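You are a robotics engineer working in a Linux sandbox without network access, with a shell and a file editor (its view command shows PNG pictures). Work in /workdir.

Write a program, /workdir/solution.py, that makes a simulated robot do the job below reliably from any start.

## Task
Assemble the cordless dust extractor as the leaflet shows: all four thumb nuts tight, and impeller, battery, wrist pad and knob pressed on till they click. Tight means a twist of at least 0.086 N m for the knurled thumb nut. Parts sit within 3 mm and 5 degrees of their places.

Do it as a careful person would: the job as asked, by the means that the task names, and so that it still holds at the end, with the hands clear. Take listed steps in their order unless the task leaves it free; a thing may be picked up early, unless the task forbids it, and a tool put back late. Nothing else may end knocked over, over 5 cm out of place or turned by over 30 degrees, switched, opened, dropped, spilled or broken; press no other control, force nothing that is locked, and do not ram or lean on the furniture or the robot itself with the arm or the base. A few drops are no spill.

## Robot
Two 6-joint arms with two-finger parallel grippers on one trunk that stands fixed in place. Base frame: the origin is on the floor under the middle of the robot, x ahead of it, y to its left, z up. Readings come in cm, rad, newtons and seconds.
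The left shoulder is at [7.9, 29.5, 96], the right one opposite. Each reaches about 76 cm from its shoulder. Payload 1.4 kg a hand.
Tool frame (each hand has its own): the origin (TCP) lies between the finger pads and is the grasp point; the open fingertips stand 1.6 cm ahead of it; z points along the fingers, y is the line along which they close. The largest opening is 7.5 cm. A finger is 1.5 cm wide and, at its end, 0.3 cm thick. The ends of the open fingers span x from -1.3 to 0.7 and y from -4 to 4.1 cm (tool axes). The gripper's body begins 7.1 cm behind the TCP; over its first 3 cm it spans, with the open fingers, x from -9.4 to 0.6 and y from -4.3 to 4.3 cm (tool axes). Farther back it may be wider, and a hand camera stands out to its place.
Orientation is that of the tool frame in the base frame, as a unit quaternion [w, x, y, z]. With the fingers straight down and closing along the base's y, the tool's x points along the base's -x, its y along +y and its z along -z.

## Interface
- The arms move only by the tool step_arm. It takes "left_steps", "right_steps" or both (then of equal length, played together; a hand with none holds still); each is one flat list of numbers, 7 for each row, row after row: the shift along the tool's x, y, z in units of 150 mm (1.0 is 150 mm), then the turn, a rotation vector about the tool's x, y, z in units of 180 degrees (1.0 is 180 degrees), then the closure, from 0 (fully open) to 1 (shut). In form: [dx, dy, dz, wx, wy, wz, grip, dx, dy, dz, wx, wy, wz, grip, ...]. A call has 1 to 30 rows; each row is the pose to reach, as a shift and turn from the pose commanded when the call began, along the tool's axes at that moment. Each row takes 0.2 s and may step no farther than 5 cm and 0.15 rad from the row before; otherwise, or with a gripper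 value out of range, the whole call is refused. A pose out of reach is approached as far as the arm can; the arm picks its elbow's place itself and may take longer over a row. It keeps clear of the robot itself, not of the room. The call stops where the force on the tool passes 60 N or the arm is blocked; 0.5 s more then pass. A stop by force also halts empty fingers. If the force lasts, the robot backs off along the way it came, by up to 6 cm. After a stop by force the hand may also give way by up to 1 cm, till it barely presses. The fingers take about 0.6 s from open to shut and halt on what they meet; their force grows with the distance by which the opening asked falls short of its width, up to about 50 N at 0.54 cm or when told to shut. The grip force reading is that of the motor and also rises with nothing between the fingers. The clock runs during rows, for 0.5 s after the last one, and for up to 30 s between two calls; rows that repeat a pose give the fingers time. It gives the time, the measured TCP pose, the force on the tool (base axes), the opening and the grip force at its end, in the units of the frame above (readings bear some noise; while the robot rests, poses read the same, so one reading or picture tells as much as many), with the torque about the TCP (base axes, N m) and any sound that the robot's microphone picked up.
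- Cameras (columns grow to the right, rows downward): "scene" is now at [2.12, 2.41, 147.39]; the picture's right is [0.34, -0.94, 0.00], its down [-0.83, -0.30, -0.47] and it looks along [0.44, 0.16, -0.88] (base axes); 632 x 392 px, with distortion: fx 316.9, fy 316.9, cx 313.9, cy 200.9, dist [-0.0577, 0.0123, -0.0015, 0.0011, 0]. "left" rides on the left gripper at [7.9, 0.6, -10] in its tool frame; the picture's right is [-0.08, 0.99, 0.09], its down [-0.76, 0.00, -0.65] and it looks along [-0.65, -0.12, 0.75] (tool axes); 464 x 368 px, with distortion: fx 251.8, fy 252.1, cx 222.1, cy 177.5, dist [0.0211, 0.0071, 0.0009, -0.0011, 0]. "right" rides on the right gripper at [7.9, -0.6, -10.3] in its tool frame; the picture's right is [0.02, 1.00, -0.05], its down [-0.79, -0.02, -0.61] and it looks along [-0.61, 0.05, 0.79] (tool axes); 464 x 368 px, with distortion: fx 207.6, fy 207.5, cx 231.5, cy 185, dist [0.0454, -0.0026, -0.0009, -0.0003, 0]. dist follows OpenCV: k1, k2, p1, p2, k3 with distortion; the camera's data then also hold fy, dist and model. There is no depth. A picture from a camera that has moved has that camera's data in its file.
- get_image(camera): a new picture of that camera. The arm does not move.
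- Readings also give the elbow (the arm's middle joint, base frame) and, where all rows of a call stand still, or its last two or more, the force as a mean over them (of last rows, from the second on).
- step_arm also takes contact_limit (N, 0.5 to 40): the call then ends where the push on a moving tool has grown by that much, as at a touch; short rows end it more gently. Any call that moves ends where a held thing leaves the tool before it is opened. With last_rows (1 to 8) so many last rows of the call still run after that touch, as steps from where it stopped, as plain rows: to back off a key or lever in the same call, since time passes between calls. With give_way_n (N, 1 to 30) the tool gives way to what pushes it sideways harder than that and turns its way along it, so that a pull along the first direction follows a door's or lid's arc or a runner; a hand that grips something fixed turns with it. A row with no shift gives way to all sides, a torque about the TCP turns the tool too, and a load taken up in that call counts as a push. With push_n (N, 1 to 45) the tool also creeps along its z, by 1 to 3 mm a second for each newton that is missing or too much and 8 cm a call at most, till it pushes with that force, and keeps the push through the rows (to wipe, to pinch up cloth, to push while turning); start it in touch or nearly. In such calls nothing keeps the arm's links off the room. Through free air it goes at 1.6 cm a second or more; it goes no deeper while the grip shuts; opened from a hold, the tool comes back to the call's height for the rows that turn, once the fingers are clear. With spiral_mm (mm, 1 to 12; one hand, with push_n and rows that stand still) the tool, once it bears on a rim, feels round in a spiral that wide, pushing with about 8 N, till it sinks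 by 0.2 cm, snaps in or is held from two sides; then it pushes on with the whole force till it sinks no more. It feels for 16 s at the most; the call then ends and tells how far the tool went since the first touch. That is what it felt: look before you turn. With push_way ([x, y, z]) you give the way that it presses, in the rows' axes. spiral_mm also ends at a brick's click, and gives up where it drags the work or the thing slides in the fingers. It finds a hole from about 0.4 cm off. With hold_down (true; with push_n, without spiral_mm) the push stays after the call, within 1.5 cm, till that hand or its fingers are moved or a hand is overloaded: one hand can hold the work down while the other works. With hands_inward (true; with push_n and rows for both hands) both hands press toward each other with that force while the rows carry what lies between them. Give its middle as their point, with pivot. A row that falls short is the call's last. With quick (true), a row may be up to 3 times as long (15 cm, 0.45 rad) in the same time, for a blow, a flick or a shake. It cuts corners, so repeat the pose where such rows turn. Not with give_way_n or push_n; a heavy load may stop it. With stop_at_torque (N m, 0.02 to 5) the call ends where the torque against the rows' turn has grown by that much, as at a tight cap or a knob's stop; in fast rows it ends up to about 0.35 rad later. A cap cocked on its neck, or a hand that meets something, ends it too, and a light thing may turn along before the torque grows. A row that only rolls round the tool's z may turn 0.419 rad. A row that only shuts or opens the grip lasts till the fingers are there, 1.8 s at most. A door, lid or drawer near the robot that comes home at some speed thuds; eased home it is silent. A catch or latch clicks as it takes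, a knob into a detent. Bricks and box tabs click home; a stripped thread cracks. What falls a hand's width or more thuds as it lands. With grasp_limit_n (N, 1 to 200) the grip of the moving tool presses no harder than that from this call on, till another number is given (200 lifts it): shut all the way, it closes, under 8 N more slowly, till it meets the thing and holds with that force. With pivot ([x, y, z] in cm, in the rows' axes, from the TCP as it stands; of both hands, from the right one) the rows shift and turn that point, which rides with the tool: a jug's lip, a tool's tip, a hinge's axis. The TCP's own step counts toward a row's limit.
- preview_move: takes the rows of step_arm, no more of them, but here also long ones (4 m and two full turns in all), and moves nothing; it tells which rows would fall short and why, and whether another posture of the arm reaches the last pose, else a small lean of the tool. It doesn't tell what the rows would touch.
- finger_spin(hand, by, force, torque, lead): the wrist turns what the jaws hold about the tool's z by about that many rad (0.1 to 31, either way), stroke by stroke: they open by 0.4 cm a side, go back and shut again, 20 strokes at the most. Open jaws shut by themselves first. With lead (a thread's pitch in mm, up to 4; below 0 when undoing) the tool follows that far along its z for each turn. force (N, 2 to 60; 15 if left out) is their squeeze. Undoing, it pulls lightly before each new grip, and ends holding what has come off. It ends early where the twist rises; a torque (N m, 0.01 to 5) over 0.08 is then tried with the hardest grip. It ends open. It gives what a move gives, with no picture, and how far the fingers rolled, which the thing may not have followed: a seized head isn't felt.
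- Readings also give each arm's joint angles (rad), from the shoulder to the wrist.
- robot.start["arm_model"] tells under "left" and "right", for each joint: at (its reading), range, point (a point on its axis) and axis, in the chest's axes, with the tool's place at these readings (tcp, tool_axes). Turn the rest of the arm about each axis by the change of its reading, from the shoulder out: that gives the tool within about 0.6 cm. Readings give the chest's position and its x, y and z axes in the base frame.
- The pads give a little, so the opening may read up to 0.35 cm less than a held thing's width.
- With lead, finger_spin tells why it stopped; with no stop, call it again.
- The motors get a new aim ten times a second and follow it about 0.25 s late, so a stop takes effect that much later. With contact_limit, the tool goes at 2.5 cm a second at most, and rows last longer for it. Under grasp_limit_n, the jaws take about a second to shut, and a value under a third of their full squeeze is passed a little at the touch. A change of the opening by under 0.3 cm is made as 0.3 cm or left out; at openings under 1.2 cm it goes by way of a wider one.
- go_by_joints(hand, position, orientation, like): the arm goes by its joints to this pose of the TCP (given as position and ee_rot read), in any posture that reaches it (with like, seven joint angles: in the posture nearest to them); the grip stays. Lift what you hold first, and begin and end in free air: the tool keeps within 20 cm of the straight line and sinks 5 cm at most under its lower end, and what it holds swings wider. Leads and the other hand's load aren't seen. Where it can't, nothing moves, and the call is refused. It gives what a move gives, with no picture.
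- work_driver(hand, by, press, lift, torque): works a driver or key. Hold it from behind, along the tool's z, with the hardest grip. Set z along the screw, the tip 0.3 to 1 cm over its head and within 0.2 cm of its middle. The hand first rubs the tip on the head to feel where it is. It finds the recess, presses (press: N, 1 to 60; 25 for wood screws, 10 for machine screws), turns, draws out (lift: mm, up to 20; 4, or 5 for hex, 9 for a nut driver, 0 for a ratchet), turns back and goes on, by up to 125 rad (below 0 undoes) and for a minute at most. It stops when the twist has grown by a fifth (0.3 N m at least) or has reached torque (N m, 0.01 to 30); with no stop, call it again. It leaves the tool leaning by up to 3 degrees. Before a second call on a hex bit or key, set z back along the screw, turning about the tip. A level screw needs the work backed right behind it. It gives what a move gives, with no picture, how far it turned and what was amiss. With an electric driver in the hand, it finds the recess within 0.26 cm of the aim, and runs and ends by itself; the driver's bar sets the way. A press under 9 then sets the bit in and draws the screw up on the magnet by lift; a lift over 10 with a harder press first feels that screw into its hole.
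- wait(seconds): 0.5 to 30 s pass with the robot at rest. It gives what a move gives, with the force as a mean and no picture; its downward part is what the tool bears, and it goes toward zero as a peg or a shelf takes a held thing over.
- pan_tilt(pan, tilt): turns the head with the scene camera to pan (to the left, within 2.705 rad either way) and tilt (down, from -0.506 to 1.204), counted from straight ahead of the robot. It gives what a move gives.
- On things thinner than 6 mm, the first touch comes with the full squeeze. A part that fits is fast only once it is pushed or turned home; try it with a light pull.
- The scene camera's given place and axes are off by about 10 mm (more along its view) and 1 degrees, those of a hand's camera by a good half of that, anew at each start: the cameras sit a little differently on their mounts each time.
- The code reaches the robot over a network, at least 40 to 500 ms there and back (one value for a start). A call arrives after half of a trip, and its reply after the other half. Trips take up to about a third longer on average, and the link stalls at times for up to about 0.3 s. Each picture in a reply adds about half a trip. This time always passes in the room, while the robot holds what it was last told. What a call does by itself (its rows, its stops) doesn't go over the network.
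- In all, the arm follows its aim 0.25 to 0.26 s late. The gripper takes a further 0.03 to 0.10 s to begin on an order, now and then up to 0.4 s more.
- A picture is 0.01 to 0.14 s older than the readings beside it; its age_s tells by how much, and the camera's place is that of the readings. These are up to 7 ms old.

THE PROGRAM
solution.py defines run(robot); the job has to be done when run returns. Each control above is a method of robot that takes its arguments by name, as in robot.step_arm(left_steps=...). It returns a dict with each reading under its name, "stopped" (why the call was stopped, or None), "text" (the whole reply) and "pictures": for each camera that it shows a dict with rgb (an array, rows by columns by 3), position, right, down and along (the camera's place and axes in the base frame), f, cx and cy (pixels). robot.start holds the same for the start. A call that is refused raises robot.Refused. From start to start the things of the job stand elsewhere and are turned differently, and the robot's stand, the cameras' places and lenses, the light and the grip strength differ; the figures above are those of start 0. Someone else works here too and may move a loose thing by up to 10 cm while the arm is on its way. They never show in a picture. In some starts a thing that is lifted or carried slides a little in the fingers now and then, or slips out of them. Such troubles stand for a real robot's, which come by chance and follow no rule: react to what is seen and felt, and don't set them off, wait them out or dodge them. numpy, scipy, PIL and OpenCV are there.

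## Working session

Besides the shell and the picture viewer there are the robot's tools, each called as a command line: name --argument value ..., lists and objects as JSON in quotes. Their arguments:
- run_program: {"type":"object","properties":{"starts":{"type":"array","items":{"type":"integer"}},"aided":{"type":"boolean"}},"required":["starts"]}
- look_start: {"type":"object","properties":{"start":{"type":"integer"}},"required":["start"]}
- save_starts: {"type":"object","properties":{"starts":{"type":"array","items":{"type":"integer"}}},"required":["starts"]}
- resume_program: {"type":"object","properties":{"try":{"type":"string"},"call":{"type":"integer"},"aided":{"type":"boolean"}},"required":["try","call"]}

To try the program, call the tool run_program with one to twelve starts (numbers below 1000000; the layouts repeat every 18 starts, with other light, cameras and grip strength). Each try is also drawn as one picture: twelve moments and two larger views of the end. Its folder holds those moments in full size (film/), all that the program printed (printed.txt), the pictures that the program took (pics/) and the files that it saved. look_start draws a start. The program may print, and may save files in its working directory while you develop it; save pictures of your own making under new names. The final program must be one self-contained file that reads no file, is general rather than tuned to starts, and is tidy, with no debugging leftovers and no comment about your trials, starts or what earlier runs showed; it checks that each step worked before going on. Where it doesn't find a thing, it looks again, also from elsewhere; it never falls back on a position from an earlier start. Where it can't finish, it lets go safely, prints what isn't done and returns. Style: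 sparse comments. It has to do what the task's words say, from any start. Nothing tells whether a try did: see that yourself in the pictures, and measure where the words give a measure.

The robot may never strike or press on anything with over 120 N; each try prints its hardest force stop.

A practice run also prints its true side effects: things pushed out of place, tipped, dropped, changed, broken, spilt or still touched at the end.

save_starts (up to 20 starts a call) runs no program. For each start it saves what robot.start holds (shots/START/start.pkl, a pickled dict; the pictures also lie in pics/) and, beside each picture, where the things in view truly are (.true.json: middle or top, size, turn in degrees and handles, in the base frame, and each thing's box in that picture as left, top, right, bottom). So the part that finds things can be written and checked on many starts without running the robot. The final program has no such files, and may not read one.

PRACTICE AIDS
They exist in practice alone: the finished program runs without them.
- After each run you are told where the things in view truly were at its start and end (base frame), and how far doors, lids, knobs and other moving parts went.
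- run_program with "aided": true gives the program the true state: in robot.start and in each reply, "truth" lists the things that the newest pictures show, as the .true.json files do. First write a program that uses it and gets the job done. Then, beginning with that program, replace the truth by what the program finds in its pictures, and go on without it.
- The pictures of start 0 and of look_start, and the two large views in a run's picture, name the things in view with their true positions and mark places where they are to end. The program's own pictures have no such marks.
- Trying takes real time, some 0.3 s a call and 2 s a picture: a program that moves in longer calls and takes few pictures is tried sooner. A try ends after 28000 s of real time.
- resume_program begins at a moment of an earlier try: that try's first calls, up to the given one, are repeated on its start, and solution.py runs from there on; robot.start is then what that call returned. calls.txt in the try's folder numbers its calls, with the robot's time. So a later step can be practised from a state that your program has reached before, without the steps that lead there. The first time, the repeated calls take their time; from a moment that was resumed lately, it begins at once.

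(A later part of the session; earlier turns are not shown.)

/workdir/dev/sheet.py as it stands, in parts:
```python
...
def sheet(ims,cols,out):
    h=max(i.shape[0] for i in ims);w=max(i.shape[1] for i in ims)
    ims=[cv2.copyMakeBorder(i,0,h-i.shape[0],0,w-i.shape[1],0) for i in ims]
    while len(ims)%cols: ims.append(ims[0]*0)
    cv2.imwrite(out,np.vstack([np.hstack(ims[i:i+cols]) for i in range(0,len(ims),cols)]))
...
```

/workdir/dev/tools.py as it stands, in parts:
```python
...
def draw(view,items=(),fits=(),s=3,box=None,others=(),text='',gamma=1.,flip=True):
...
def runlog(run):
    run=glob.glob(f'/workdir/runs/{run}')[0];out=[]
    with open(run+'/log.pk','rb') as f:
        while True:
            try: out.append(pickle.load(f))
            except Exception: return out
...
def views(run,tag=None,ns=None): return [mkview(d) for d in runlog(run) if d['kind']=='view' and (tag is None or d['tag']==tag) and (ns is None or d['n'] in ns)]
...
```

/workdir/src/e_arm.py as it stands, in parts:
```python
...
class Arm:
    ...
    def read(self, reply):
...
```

run_program --starts '[0,19,20,22,24,8,12,31,32,34]' --aided true

```text
start 0: the program ran to its end; ended at 74 s after 43 calls; force stops 0; side effects: none; picture: runs/017_start0/film.png
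truly, at the start (base frame, cm): extractor chassis middle [50.2, 4.1, 78.0], turned -92.0 degrees; rubber damper middle [50.7, 29.8, 75.5], turned 84.0 degrees; rubber damper middle [31.0, 25.0, 74.6], turned -59.0 degrees; rubber damper middle [43.3, -9.0, 75.5], turned 15.0 degrees; rubber damper middle [34.7, -5.7, 74.6], turned -88.0 degrees; fan frame middle [57.2, 20.5, 76.2], turned -74.0 degrees; extractor hood middle [48.1, 43.0, 79.1], turned 150.0 degrees; pleated filter middle [58.2, -13.2, 76.1], turned 130.0 degrees; top grille middle [59.0, -27.9, 76.0], turned 100.0 degrees; fan impeller middle [47.4, 19.0, 76.6], turned 89.0 degrees; knurled thumb nut middle [34.4, -2.1, 75.0], turned -78.0 degrees; knurled thumb nut middle [48.8, -34.9, 75.6], turned 55.0 degrees; knurled thumb nut middle [43.7, -17.9, 75.6], turned 1.0 degrees; knurled thumb nut middle [44.3, -29.6, 75.6], turned 130.0 degrees; battery pack middle [30.8, 32.4, 75.0], turned 108.0 degrees; wrist pad middle [35.0, -22.4, 76.4], turned 82.0 degrees
truly, at the end (base frame, cm): extractor chassis middle [50.2, 4.1, 78.0], turned -92.0 degrees; rubber damper middle [50.7, 29.8, 75.5], turned 84.0 degrees; rubber damper middle [31.0, 25.0, 74.6], turned -59.0 degrees; rubber damper middle [43.3, -9.0, 75.5], turned 15.0 degrees; rubber damper middle [34.7, -5.7, 74.6], turned -88.0 degrees; fan frame middle [57.2, 20.5, 76.2], turned -74.0 degrees; extractor hood middle [48.1, 43.0, 79.1], turned 150.0 degrees; pleated filter middle [58.2, -13.2, 76.1], turned 130.0 degrees; top grille middle [59.0, -27.9, 76.0], turned 100.0 degrees; fan impeller middle [47.4, 19.0, 76.6], turned 89.0 degrees; knurled thumb nut middle [34.4, -2.1, 75.0], turned -78.0 degrees; knurled thumb nut middle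 [48.8, -34.9, 75.6], turned 55.0 degrees; knurled thumb nut middle [43.7, -17.9, 75.6], turned 1.0 degrees; knurled thumb nut middle [44.3, -29.6, 75.6], turned 130.0 degrees; battery pack middle [30.8, 32.4, 75.0], turned 108.0 degrees; wrist pad middle [35.0, -22.4, 76.4], turned 82.0 degrees

start 19: the program ran to its end; ended at 78 s after 43 calls; force stops 0; side effects: none; picture: runs/017_start19/film.png
truly, at the start (base frame, cm): extractor chassis middle [51.1, -6.5, 78.6], turned 79.0 degrees; rubber damper middle [30.8, 18.6, 75.3], turned -30.0 degrees; rubber damper middle [42.1, 24.6, 76.2], turned 52.0 degrees; rubber damper middle [35.7, -5.4, 76.2], turned -3.0 degrees; rubber damper middle [37.1, 3.6, 76.2], turned -19.0 degrees; fan frame middle [56.5, 13.5, 76.9], turned -24.0 degrees; extractor hood middle [56.4, 35.1, 79.6], turned -100.0 degrees; pleated filter middle [52.1, -24.4, 76.8], turned 106.0 degrees; top grille middle [52.4, -40.7, 76.7], turned -21.0 degrees; fan impeller middle [45.3, 10.1, 77.2], turned 136.0 degrees; knurled thumb nut middle [33.6, -14.8, 76.3], turned -66.0 degrees; knurled thumb nut middle [40.3, -41.0, 76.3], turned 131.0 degrees; knurled thumb nut middle [42.4, -29.4, 76.3], turned -127.0 degrees; knurled thumb nut middle [35.6, -40.8, 76.3], turned 45.0 degrees; battery pack middle [45.2, 28.5, 76.6], turned -52.0 degrees; wrist pad middle [29.8, -31.6, 77.1], turned -61.0 degrees
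truly, at the end (base frame, cm): extractor chassis middle [51.1, -6.5, 78.6], turned 79.0 degrees; rubber damper middle [30.8, 18.6, 75.3], turned -30.0 degrees; rubber damper middle [42.1, 24.6, 76.2], turned 52.0 degrees; rubber damper middle [35.7, -5.4, 76.2], turned -3.0 degrees; rubber damper middle [37.1, 3.6, 76.2], turned -19.0 degrees; fan frame middle [56.5, 13.5, 76.9], turned -24.0 degrees; extractor hood middle [56.4, 35.1, 79.6], turned -100.0 degrees; pleated filter middle [52.1, -24.4, 76.8], turned 106.0 degrees; top grille middle [52.4, -40.7, 76.7], turned -21.0 degrees; fan impeller middle [45.3, 10.1, 77.2], turned 136.0 degrees; knurled thumb nut middle [33.6, -14.8, 76.3], turned -66.0 degrees; knurled thumb nut middle [40.3, -41.0, 76.3], turned 131.0 degrees; knurled thumb nut middle [42.4, -29.4, 76.3], turned -127.0 degrees; knurled thumb nut middle [35.6, -40.8, 76.3], turned 45.0 degrees; battery pack middle [45.2, 28.5, 76.6], turned -52.0 degrees; wrist pad middle [29.8, -31.6, 77.1], turned -61.0 degrees

start 20: the program ran to its end; ended at 76 s after 41 calls; force stops 0; side effects: none; picture: runs/017_start20/film.png
truly, at the start (base frame, cm): extractor chassis middle [52.1, 1.0, 78.3], turned -45.0 degrees; rubber damper middle [33.6, 23.8, 75.8], turned -62.0 degrees; rubber damper middle [34.7, 20.4, 75.8], turned -115.0 degrees; rubber damper middle [37.4, 10.2, 75.8], turned -63.0 degrees; rubber damper middle [31.5, 6.5, 74.9], turned 127.0 degrees; fan frame middle [52.3, 21.2, 76.6], turned 6.0 degrees; extractor hood middle [41.8, 34.1, 79.5], turned 33.0 degrees; pleated filter middle [68.0, -5.0, 76.4], turned 152.0 degrees; top grille middle [79.3, -16.4, 76.4], turned 32.0 degrees; fan impeller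 middle [45.2, 11.6, 76.9], turned 77.0 degrees; knurled thumb nut middle [66.4, -30.1, 76.0], turned -147.0 degrees; knurled thumb nut middle [71.1, -30.5, 76.0], turned 43.0 degrees; knurled thumb nut middle [53.2, -22.5, 75.1], turned 62.0 degrees; knurled thumb nut middle [60.9, -30.6, 75.1], turned -90.0 degrees; battery pack middle [25.3, 11.8, 75.9], turned 166.0 degrees; wrist pad middle [63.2, -19.1, 77.1], turned -5.0 degrees
truly, at the end (base frame, cm): extractor chassis middle [52.1, 1.0, 78.3], turned -45.0 degrees; rubber damper middle [33.6, 23.8, 75.8], turned -62.0 degrees; rubber damper middle [34.7, 20.4, 75.8], turned -115.0 degrees; rubber damper middle [37.4, 10.2, 75.8], turned -63.0 degrees; rubber damper middle [31.5, 6.5, 74.9], turned 127.0 degrees; fan frame middle [52.3, 21.2, 76.6], turned 6.0 degrees; extractor hood middle [41.8, 34.1, 79.5], turned 33.0 degrees; pleated filter middle [68.0, -5.0, 76.4], turned 152.0 degrees; top grille middle [79.3, -16.4, 76.4], turned 32.0 degrees; fan impeller middle [45.2, 11.6, 76.9], turned 77.0 degrees; knurled thumb nut middle [66.4, -30.1, 76.0], turned -147.0 degrees; knurled thumb nut middle [71.1, -30.5, 76.0], turned 43.0 degrees; knurled thumb nut middle [53.2, -22.5, 75.1], turned 62.0 degrees; knurled thumb nut middle [60.9, -30.6, 75.1], turned -90.0 degrees; battery pack middle [25.3, 11.8, 75.9], turned 166.0 degrees; wrist pad middle [63.2, -19.1, 77.1], turned -5.0 degrees

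start 22: the program ran to its end; ended at 84 s after 45 calls; force stops 0; side effects: none; picture: runs/017_start22/film.png
truly, at the start (base frame, cm): extractor chassis middle [34.2, 5.1, 77.3], turned 89.0 degrees; rubber damper middle [40.6, 39.7, 74.8], turned -140.0 degrees; rubber damper middle [37.0, 41.1, 73.9], turned 75.0 degrees; rubber damper middle [19.5, 14.1, 73.9], turned 136.0 degrees; fan frame middle [41.9, 19.5, 75.5], turned 168.0 degrees; extractor hood middle [43.9, 31.3, 78.5], turned 87.0 degrees; pleated filter middle [44.9, -12.7, 75.4], turned -74.0 degrees; top grille middle [41.7, -30.0, 75.3], turned 89.0 degrees; fan impeller middle [29.2, 23.4, 75.9], turned 67.0 degrees; knurled thumb nut middle [22.7, -9.4, 74.9], turned -133.0 degrees; knurled thumb nut middle [20.5, -36.7, 74.9], turned 82.0 degrees; knurled thumb nut middle [28.0, -27.4, 74.9], turned -20.0 degrees; knurled thumb nut middle [20.9, -33.4, 74.9], turned 106.0 degrees; battery pack middle [22.9, 35.9, 75.2], turned -65.0 degrees; wrist pad middle [29.9, -33.9, 76.0], turned 51.0 degrees; speed knob middle [18.9, -17.5, 74.1], turned -32.0 degrees
truly, at the end (base frame, cm): extractor chassis middle [34.2, 5.1, 77.3], turned 89.0 degrees; rubber damper middle [40.6, 39.7, 74.8], turned -140.0 degrees; rubber damper middle [37.0, 41.1, 73.9], turned 75.0 degrees; rubber damper middle [19.3, 18.6, 73.9], turned 134.0 degrees; rubber damper middle [19.5, 14.1, 73.9], turned 136.0 degrees; fan frame middle [41.9, 19.5, 75.5], turned 168.0 degrees; extractor hood middle [43.9, 31.3, 78.5], turned 87.0 degrees; pleated filter middle [44.9, -12.7, 75.4], turned -74.0 degrees; top grille middle [41.7, -30.0, 75.3], turned 89.0 degrees; fan impeller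 middle [29.2, 23.4, 75.9], turned 67.0 degrees; knurled thumb nut middle [22.7, -9.4, 74.9], turned -133.0 degrees; knurled thumb nut middle [20.5, -36.7, 74.9], turned 82.0 degrees; knurled thumb nut middle [28.0, -27.4, 74.9], turned -20.0 degrees; knurled thumb nut middle [20.9, -33.4, 74.9], turned 106.0 degrees; battery pack middle [22.9, 35.9, 75.2], turned -65.0 degrees; wrist pad middle [29.9, -33.9, 76.0], turned 51.0 degrees

start 24: the program ran to its end; ended at 82 s after 43 calls; force stops 0; side effects: none; picture: runs/017_start24/film.png
truly, at the start (base frame, cm): extractor chassis middle [47.1, 9.7, 78.7], turned 80.0 degrees; rubber damper middle [31.5, 43.7, 76.2], turned 40.0 degrees; rubber damper middle [24.5, 39.1, 75.3], turned 31.0 degrees; rubber damper middle [33.9, 26.5, 76.2], turned -67.0 degrees; rubber damper middle [32.3, 19.4, 76.2], turned -105.0 degrees; fan frame middle [54.3, 28.2, 76.9], turned -91.0 degrees; extractor hood middle [54.1, 50.4, 79.6], turned 124.0 degrees; pleated filter middle [55.2, -5.7, 76.8], turned 115.0 degrees; top grille middle [56.9, -21.4, 76.7], turned 128.0 degrees; fan impeller middle [42.4, 26.8, 77.3], turned 62.0 degrees; knurled thumb nut middle [32.6, 8.4, 76.3], turned 118.0 degrees; knurled thumb nut middle [34.2, -1.8, 76.3], turned 84.0 degrees; knurled thumb nut middle [41.6, -11.5, 76.3], turned 139.0 degrees; knurled thumb nut middle [31.3, -23.2, 75.4], turned 70.0 degrees; battery pack middle [37.5, 42.3, 76.6], turned -176.0 degrees; wrist pad middle [43.3, -22.1, 77.4], turned 97.0 degrees
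truly, at the end (base frame, cm): extractor chassis middle [47.1, 9.7, 78.7], turned 80.0 degrees; rubber damper middle [31.5, 43.7, 76.2], turned 40.0 degrees; rubber damper middle [24.5, 39.1, 75.3], turned 31.0 degrees; rubber damper middle [33.9, 26.5, 76.2], turned -67.0 degrees; rubber damper middle [32.3, 19.4, 76.2], turned -105.0 degrees; fan frame middle [54.3, 28.2, 76.9], turned -91.0 degrees; extractor hood middle [54.1, 50.4, 79.6], turned 124.0 degrees; pleated filter middle [55.2, -5.7, 76.8], turned 115.0 degrees; top grille middle [56.9, -21.4, 76.7], turned 128.0 degrees; fan impeller middle [42.4, 26.8, 77.3], turned 62.0 degrees; knurled thumb nut middle [32.6, 8.4, 76.3], turned 118.0 degrees; knurled thumb nut middle [34.2, -1.8, 76.3], turned 84.0 degrees; knurled thumb nut middle [41.6, -11.5, 76.3], turned 139.0 degrees; knurled thumb nut middle [31.3, -23.2, 75.4], turned 70.0 degrees; battery pack middle [37.5, 42.3, 76.6], turned -176.0 degrees; wrist pad middle [43.3, -22.1, 77.4], turned 97.0 degrees

start 8: the program ran to its end; ended at 83 s after 43 calls; force stops 0; side effects: none; picture: runs/017_start8/film.png
truly, at the start (base frame, cm): extractor chassis middle [37.8, -15.0, 78.6], turned 94.0 degrees; rubber damper middle [42.1, 20.7, 76.1], turned 150.0 degrees; rubber damper middle [43.7, 14.3, 76.1], turned -5.0 degrees; rubber damper middle [33.0, -2.7, 76.1], turned 123.0 degrees; rubber damper middle [31.7, 6.0, 76.1], turned 138.0 degrees; fan frame middle [53.7, 1.0, 76.9], turned -91.0 degrees; extractor hood middle [56.7, 22.2, 79.7], turned -148.0 degrees; pleated filter middle [47.4, -45.2, 76.7], turned 87.0 degrees; top grille middle [47.4, -30.5, 76.7], turned -74.0 degrees; fan impeller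 middle [43.2, 1.6, 77.2], turned 112.0 degrees; knurled thumb nut middle [35.1, -27.2, 76.3], turned -92.0 degrees; knurled thumb nut middle [36.7, -51.2, 76.3], turned 44.0 degrees; knurled thumb nut middle [39.2, -41.2, 76.3], turned -34.0 degrees; knurled thumb nut middle [23.4, -46.5, 75.4], turned 29.0 degrees; battery pack middle [28.8, 13.9, 75.7], turned -82.0 degrees; wrist pad middle [24.2, -35.2, 77.0], turned 89.0 degrees
truly, at the end (base frame, cm): extractor chassis middle [37.8, -15.0, 78.6], turned 94.0 degrees; rubber damper middle [42.1, 20.7, 76.1], turned 150.0 degrees; rubber damper middle [43.7, 14.3, 76.1], turned -5.0 degrees; rubber damper middle [33.0, -2.7, 76.1], turned 123.0 degrees; rubber damper middle [31.7, 6.0, 76.1], turned 138.0 degrees; fan frame middle [53.7, 1.0, 76.9], turned -91.0 degrees; extractor hood middle [56.7, 22.2, 79.7], turned -148.0 degrees; pleated filter middle [47.4, -45.2, 76.7], turned 87.0 degrees; top grille middle [47.4, -30.5, 76.7], turned -74.0 degrees; fan impeller middle [43.2, 1.6, 77.2], turned 112.0 degrees; knurled thumb nut middle [35.1, -27.2, 76.3], turned -92.0 degrees; knurled thumb nut middle [36.7, -51.2, 76.3], turned 44.0 degrees; knurled thumb nut middle [39.2, -41.2, 76.3], turned -34.0 degrees; knurled thumb nut middle [23.4, -46.5, 75.4], turned 29.0 degrees; battery pack middle [28.8, 13.9, 75.7], turned -82.0 degrees; wrist pad middle [24.2, -35.2, 77.0], turned 89.0 degrees

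start 12: the program ran to its end; ended at 77 s after 45 calls; force stops 0; side effects: none; picture: runs/017_start12/film.png
truly, at the start (base frame, cm): extractor chassis middle [39.5, 5.9, 78.4], turned -91.0 degrees; rubber damper middle [36.7, 36.0, 75.9], turned 30.0 degrees; rubber damper middle [28.6, 40.4, 75.9], turned -106.0 degrees; rubber damper middle [23.2, 11.6, 75.0], turned 8.0 degrees; rubber damper middle [28.9, 23.1, 75.9], turned -62.0 degrees; fan frame middle [47.7, 21.4, 76.7], turned -111.0 degrees; extractor hood middle [45.1, 35.9, 79.6], turned -85.0 degrees; pleated filter middle [44.8, -25.8, 76.5], turned 163.0 degrees; top grille middle [48.7, -9.4, 76.5], turned -66.0 degrees; fan impeller middle [36.5, 19.1, 77.0], turned -162.0 degrees; knurled thumb nut middle [25.5, -9.1, 76.1], turned 14.0 degrees; knurled thumb nut middle [26.8, 1.2, 76.1], turned 16.0 degrees; knurled thumb nut middle [22.8, -18.9, 75.2], turned -85.0 degrees; knurled thumb nut middle [33.9, -24.6, 76.1], turned -14.0 degrees; battery pack middle [22.8, 30.9, 75.5], turned 93.0 degrees; wrist pad middle [27.6, -26.5, 77.2], turned 93.0 degrees
truly, at the end (base frame, cm): extractor chassis middle [39.5, 5.9, 78.4], turned -91.0 degrees; rubber damper middle [36.7, 36.0, 75.9], turned 30.0 degrees; rubber damper middle [28.6, 40.4, 75.9], turned -106.0 degrees; rubber damper middle [23.2, 11.6, 75.0], turned 8.0 degrees; rubber damper middle [28.9, 23.1, 75.9], turned -62.0 degrees; fan frame middle [47.7, 21.4, 76.7], turned -111.0 degrees; extractor hood middle [45.1, 35.9, 79.6], turned -85.0 degrees; pleated filter middle [44.8, -25.8, 76.5], turned 163.0 degrees; top grille middle [48.7, -9.4, 76.5], turned -66.0 degrees; fan impeller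 middle [36.5, 19.1, 77.0], turned -162.0 degrees; knurled thumb nut middle [25.5, -9.1, 76.1], turned 14.0 degrees; knurled thumb nut middle [26.8, 1.2, 76.1], turned 16.0 degrees; knurled thumb nut middle [22.8, -18.9, 75.2], turned -85.0 degrees; knurled thumb nut middle [33.9, -24.6, 76.1], turned -14.0 degrees; battery pack middle [22.8, 30.9, 75.5], turned 93.0 degrees; wrist pad middle [27.6, -26.5, 77.2], turned 93.0 degrees

start 31: the program ran to its end; ended at 74 s after 41 calls; force stops 0; side effects: none; picture: runs/017_start31/film.png
truly, at the start (base frame, cm): extractor chassis middle [33.5, 13.0, 77.4], turned -83.0 degrees; rubber damper middle [27.0, 46.7, 75.0], turned -141.0 degrees; rubber damper middle [20.1, 40.7, 75.0], turned -12.0 degrees; rubber damper middle [20.6, 11.8, 75.0], turned -155.0 degrees; fan frame middle [39.8, 31.0, 75.7], turned -144.0 degrees; extractor hood middle [36.9, 43.2, 78.7], turned 105.0 degrees; pleated filter middle [40.9, -1.9, 75.6], turned -129.0 degrees; top grille middle [44.9, -17.9, 75.5], turned -89.0 degrees; fan impeller middle [29.3, 29.1, 76.0], turned 102.0 degrees; knurled thumb nut middle [30.0, -1.3, 75.1], turned -12.0 degrees; knurled thumb nut middle [17.3, 6.3, 74.4], turned 99.0 degrees; knurled thumb nut middle [25.5, -15.2, 75.1], turned -30.0 degrees; knurled thumb nut middle [23.3, -10.0, 75.1], turned 159.0 degrees; battery pack middle [35.7, 54.2, 75.1], turned -150.0 degrees; wrist pad middle [32.8, -16.9, 76.2], turned 99.0 degrees; speed knob middle [34.0, -25.7, 75.2], turned 83.0 degrees
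truly, at the end (base frame, cm): extractor chassis middle [33.5, 13.0, 77.4], turned -83.0 degrees; rubber damper middle [27.0, 46.7, 75.0], turned -141.0 degrees; rubber damper middle [20.1, 40.7, 75.0], turned -12.0 degrees; rubber damper middle [20.6, 11.8, 75.0], turned -155.0 degrees; rubber damper middle [18.7, 30.6, 75.0], turned -161.0 degrees; fan frame middle [39.8, 31.0, 75.7], turned -144.0 degrees; extractor hood middle [36.9, 43.2, 78.7], turned 105.0 degrees; pleated filter middle [40.9, -1.9, 75.6], turned -129.0 degrees; top grille middle [44.9, -17.9, 75.5], turned -89.0 degrees; fan impeller middle [29.3, 29.1, 76.0], turned 102.0 degrees; knurled thumb nut middle [30.0, -1.3, 75.1], turned -12.0 degrees; knurled thumb nut middle [17.3, 6.3, 74.4], turned 99.0 degrees; knurled thumb nut middle [25.5, -15.2, 75.1], turned -30.0 degrees; knurled thumb nut middle [23.3, -10.0, 75.1], turned 159.0 degrees; battery pack middle [35.7, 54.2, 75.1], turned -150.0 degrees; wrist pad middle [32.8, -16.9, 76.2], turned 99.0 degrees

start 32: the program ran to its end; ended at 76 s after 45 calls; force stops 0; side effects: none; picture: runs/017_start32/film.png
truly, at the start (base frame, cm): extractor chassis middle [47.7, 4.2, 77.5], turned -85.0 degrees; rubber damper middle [30.5, 27.0, 74.1], turned -65.0 degrees; rubber damper middle [35.0, 34.8, 75.0], turned -161.0 degrees; rubber damper middle [32.9, -1.1, 75.0], turned -61.0 degrees; rubber damper middle [38.1, 15.4, 75.0], turned 168.0 degrees; fan frame middle [55.1, 19.4, 75.8], turned 111.0 degrees; extractor hood middle [53.2, 40.1, 78.7], turned -57.0 degrees; pleated filter middle [50.9, -14.3, 75.6], turned 28.0 degrees; top grille middle [51.6, -30.6, 75.6], turned 78.0 degrees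; fan impeller middle [44.5, 18.3, 76.1], turned 128.0 degrees; knurled thumb nut middle [32.2, -12.3, 75.2], turned -51.0 degrees; knurled thumb nut middle [30.8, 13.8, 74.4], turned 160.0 degrees; knurled thumb nut middle [33.1, -28.9, 75.2], turned -67.0 degrees; knurled thumb nut middle [43.8, -19.5, 75.2], turned 139.0 degrees; battery pack middle [40.9, 29.4, 75.5], turned -124.0 degrees; wrist pad middle [40.3, -30.2, 76.3], turned 74.0 degrees
truly, at the end (base frame, cm): extractor chassis middle [47.7, 4.2, 77.5], turned -85.0 degrees; rubber damper middle [30.5, 27.0, 74.1], turned -65.0 degrees; rubber damper middle [35.0, 34.8, 75.0], turned -161.0 degrees; rubber damper middle [32.9, -1.1, 75.0], turned -61.0 degrees; rubber damper middle [38.1, 15.4, 75.0], turned 168.0 degrees; fan frame middle [55.1, 19.4, 75.8], turned 111.0 degrees; extractor hood middle [53.2, 40.1, 78.7], turned -57.0 degrees; pleated filter middle [50.9, -14.3, 75.6], turned 28.0 degrees; top grille middle [51.6, -30.6, 75.6], turned 78.0 degrees; fan impeller middle [44.5, 18.3, 76.1], turned 128.0 degrees; knurled thumb nut middle [32.2, -12.3, 75.2], turned -51.0 degrees; knurled thumb nut middle [30.8, 13.8, 74.4], turned 160.0 degrees; knurled thumb nut middle [33.1, -28.9, 75.2], turned -67.0 degrees; knurled thumb nut middle [43.8, -19.5, 75.2], turned 139.0 degrees; battery pack middle [40.9, 29.4, 75.5], turned -124.0 degrees; wrist pad middle [40.3, -30.2, 76.3], turned 74.0 degrees

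start 34: the program ran to its end; ended at 87 s after 41 calls; force stops 0; side effects: none; picture: runs/017_start34/film.png
truly, at the start (base frame, cm): extractor chassis middle [56.3, -3.0, 78.3], turned 88.0 degrees; rubber damper middle [35.8, 27.1, 75.8], turned 100.0 degrees; rubber damper middle [49.1, 24.9, 75.8], turned -48.0 degrees; rubber damper middle [36.3, 7.0, 75.8], turned 55.0 degrees; rubber damper middle [43.0, -16.0, 75.8], turned 44.0 degrees; fan frame middle [57.3, 15.8, 76.6], turned -117.0 degrees; extractor hood middle [55.9, 37.0, 79.3], turned -149.0 degrees; pleated filter middle [59.0, -19.2, 76.4], turned -88.0 degrees; top grille middle [62.8, -34.5, 76.4], turned 96.0 degrees; fan impeller middle [36.8, 17.2, 76.9], turned -95.0 degrees; knurled thumb nut middle [37.4, -18.4, 76.0], turned -137.0 degrees; knurled thumb nut middle [35.4, -23.5, 75.3], turned 98.0 degrees; knurled thumb nut middle [35.9, -38.1, 75.1], turned 156.0 degrees; knurled thumb nut middle [42.0, -34.0, 76.0], turned -21.0 degrees; battery pack middle [37.7, 32.2, 76.3], turned 146.0 degrees; wrist pad middle [47.4, -23.4, 77.1], turned 70.0 degrees
truly, at the end (base frame, cm): extractor chassis middle [56.3, -3.0, 78.3], turned 88.0 degrees; rubber damper middle [35.8, 27.1, 75.8], turned 100.0 degrees; rubber damper middle [49.1, 24.9, 75.8], turned -48.0 degrees; rubber damper middle [36.3, 7.0, 75.8], turned 55.0 degrees; rubber damper middle [43.0, -16.0, 75.8], turned 44.0 degrees; fan frame middle [57.3, 15.8, 76.6], turned -117.0 degrees; extractor hood middle [55.9, 37.0, 79.3], turned -149.0 degrees; pleated filter middle [59.0, -19.2, 76.4], turned -88.0 degrees; top grille middle [62.8, -34.5, 76.4], turned 96.0 degrees; fan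 impeller middle [36.8, 17.2, 76.9], turned -95.0 degrees; knurled thumb nut middle [37.4, -18.4, 76.0], turned -137.0 degrees; knurled thumb nut middle [35.4, -23.5, 75.3], turned 98.0 degrees; knurled thumb nut middle [35.9, -38.1, 75.1], turned 156.0 degrees; knurled thumb nut middle [42.0, -34.0, 76.0], turned -21.0 degrees; battery pack middle [37.7, 32.2, 76.3], turned 146.0 degrees; wrist pad middle [47.4, -23.4, 77.1], turned 70.0 degrees
```

```bash
cd /workdir; grep -v travel runs/017_start19/out.txt | cut -c1-230; for r in runs/017*; do echo $r $(grep ' cal ' $r/out.txt | sed 's/.*float64(\([0-9.]*\)).*/\1/' | cut -c1-5) $(grep survey $r/out.txt | awk '{print $3}') $(grep -c '!!' $r/out.txt); done
```

```text
   6.5   large 0 chassis (np.float64(0.99), 567, '(51.60 -6.30 76.60 | -0.8 0.3 y78.9)')
   6.5   large 0 impeller (np.float64(0.99), 154, '(45.82 10.38 76.48 | -0.3 -0.0 y-3.3)')
   6.5   large 0 fan frame (np.float64(0.89), 301, '(57.11 13.90 76.55 | -0.6 -0.2 y65.9)')
   6.5   large 0 wrist pad (np.float64(0.93), 238, '(30.48 -31.60 76.23 | -8.2 0.7 y119.7)')
   6.5   large 0 hood (np.float64(0.91), 364, '(57.05 35.34 76.14 | 0.3 5.9 y-9.0)')
   6.5   large 0 filter (np.float64(0.92), 345, '(53.16 -24.31 76.44 | 0.1 0.6 y106.2)')
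   6.5   large 0 grille (np.float64(0.86), 301, '(53.23 -40.76 76.56 | -0.4 0.8 y69.2)')
   6.5   large 0 battery (np.float64(0.87), 168, '(45.70 28.97 76.47 | -0.1 -0.1 y129.6)')
  19.9 cal 1 (np.float64(0.98), 525, '[-12.2 1.0 -10.1 mm | 2.7 1.2 -4.5]')
  22.6 cal 2 (np.float64(1.0), 488, '[0.0 0.9 -0.8 mm | 0.1 -0.0 0.2]')
  25.5 cal 3 (np.float64(0.99), 390, '[-0.4 0.0 1.0 mm | -0.1 0.2 0.1]')
  29.4 cal 4 (np.float64(0.98), 503, '[0.1 -0.5 -0.3 mm | 0.3 -0.0 -0.2]')
  33.4 cal 5 (np.float64(1.0), 525, '[0.9 0.5 0.3 mm | 0.3 0.0 0.0]')
  36.5 cal 6 (np.float64(0.97), 527, '[1.0 0.2 0.5 mm | 0.1 -0.1 0.0]')
  39.0 cal 7 (np.float64(0.98), 484, '[-0.4 0.5 0.1 mm | 0.1 0.1 0.1]')
  39.0 [1.01 0.8  0.34] [ -3.63 -12.22   4.09   4.09  -8.93   0.67  18.07  39.4  -68.06   0.     0.68   0.48   6.89  15.56   4.9 ] [-0.33 -0.11  0.25] [-1.68  3.34 -9.68]
  41.3 survey 8
  43.8 survey 9
  46.2 survey 10
  53.7 cal 11 (np.float64(0.84), 438, '[-12.6 0.8 -12.7 mm | -0.8 2.0 1.2]')
  56.2 cal 12 (np.float64(0.86), 428, '[0.5 -1.1 0.7 mm | -0.1 -0.3 0.4]')
  59.3 cal 13 (np.float64(0.82), 454, '[0.8 -0.7 1.0 mm | -0.2 -0.1 0.2]')
  63.2 cal 14 (np.float64(0.83), 396, '[0.2 -0.4 0.3 mm | -0.2 -0.1 -0.4]')
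  67.0 cal 15 (np.float64(0.86), 464, '[-0.7 -2.2 0.4 mm | -0.2 0.1 -0.6]')
  70.0 cal 16 (np.float64(0.89), 468, '[0.6 -0.2 -0.2 mm | -0.2 0.0 0.3]')
  70.0 [ 0.59 -0.08  0.55] [ -2.    -8.22  -4.52   4.52  -4.9    0.83  -4.4   33.76 -18.96   0.     0.61   0.49   7.79  14.29   4.78] [0.02 0.11 0.31] [10.36 -8.11  7.12]
  72.7 survey 17
  75.1 survey 18
  77.2 survey 19
  77.2 CHECKPOINT cal call 43
runs/017_start0 1.0 1.0 1.0 1.0 0.99 1.0 0.97 0.99 0.98 0.95 0.95 0.98 0.98 73. 7 8 9 17 18 19 0
runs/017_start12 0.92 0.89 0.85 0.82 0.83 0.86 0.94 0.95 1.0 1.0 1.0 1.0 1.0 0.97 76. 8 9 10 18 19 20 0
runs/017_start19 0.98 1.0 0.99 0.98 1.0 0.97 0.98 0.84 0.86 0.82 0.83 0.86 0.89 77. 8 9 10 17 18 19 0
runs/017_start20 0.96 0.95 0.92 0.96 0.93 0.97 0.5 0.52 0.62 0.99 1.0 1.0 75. 7 8 9 16 17 18 0
runs/017_start22 0.49 0.55 1.0 0.99 1.0 1.0 0.99 0.97 0.99 1.0 1.0 1.0 1.0 0.98 83. 8 9 10 18 19 20 0
runs/017_start24 0.83 1.0 0.99 0.98 1.0 1.0 0.99 0.94 0.95 0.99 0.95 0.99 1.0 81. 7 8 9 17 18 19 0
runs/017_start31 1.0 1.0 1.0 1.0 1.0 1.0 1.0 0.94 1.0 0.99 1.0 1.0 1.0 0.98 74. None 8 9 17 18 None 0
runs/017_start32 0.99 1.0 0.99 1.0 1.0 0.99 0.98 1.0 1.0 1.0 0.99 1.0 1.0 0.95 75. 8 9 10 18 19 20 0
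runs/017_start34 0.98 0.98 0.97 0.99 1.0 0.99 0.99 0.98 0.98 0.98 0.99 1.0 85. 7 8 9 16 17 18 0
runs/017_start8 0.49 0.42 0.9 0.99 0.97 0.97 0.97 0.82 0.9 0.9 0.84 0.88 0.82 82. 8 9 10 17 18 19 0
```

```bash
cd /workdir; grep -h ' cal ' runs/017_start{20,22,8}/out.txt | awk '{print}' | sed 's/np.float64//' | sed -n '7,12p;14,17p;29,33p'; cat > /tmp/a.py <<'EOF'
exec(open('/workdir/dev/tools.py').read())
ims=[]
for r,ns in (('017_start20',(10,12)),('017_start22',(1,2)),('017_start8',(1,2))):
    L=runlog(r)
    for v in views(r,ns=ns): ims.append(draw(v,fits=[type('F',(),d) for d in L if d['kind']=='fit' and d['n']==v.n],s=.9,text=r+' %d'%v.n))
sheet(ims,3,'v/a.png')
EOF
python3 /tmp/a.py
```

```text
  51.2 cal 10 ((0.5), 282, '[-13.7 5.8 -5.8 mm | 1.8 3.3 1.4]')
  53.8 cal 11 ((0.52), 276, '[-21.4 -2.3 -2.3 mm | 0.9 4.0 1.4]')
  56.7 cal 12 ((0.62), 299, '[-34.4 5.2 4.5 mm | -0.9 0.9 2.3]')
  60.6 cal 13 ((0.99), 556, '[6.9 13.2 3.1 mm | 1.6 3.6 -1.0]')
  64.4 cal 14 ((1.0), 560, '[1.2 3.4 0.4 mm | 0.2 0.6 -0.0]')
  67.6 cal 15 ((1.0), 562, '[0.3 0.8 -0.8 mm | -0.1 0.1 0.4]')
  19.8 cal 1 ((0.49), 264, '[-0.7 -5.8 0.2 mm | 0.0 -0.1 0.7]')
  22.5 cal 2 ((0.55), 268, '[12.4 -17.8 -3.8 mm | -3.1 -1.5 1.3]')
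  25.6 cal 3 ((1.0), 395, '[-7.4 -14.9 13.6 mm | -3.3 -0.4 0.9]')
  29.7 cal 4 ((0.99), 503, '[-0.2 -1.5 -0.4 mm | 0.1 0.2 -0.5]')
  19.8 cal 1 ((0.49), 216, '[-0.5 0.2 -6.1 mm | 3.6 -3.1 -1.2]')
  22.8 cal 2 ((0.42), 155, '[5.1 -10.3 0.1 mm | -1.1 0.3 -0.3]')
  25.9 cal 3 ((0.9), 367, '[-12.3 -14.5 15.2 mm | -3.0 0.5 1.4]')
  30.1 cal 4 ((0.99), 459, '[0.3 -0.2 1.5 mm | 0.3 -0.0 -0.6]')
  34.1 cal 5 ((0.97), 498, '[1.1 -1.4 -0.1 mm | -0.1 -0.1 -0.3]')
```

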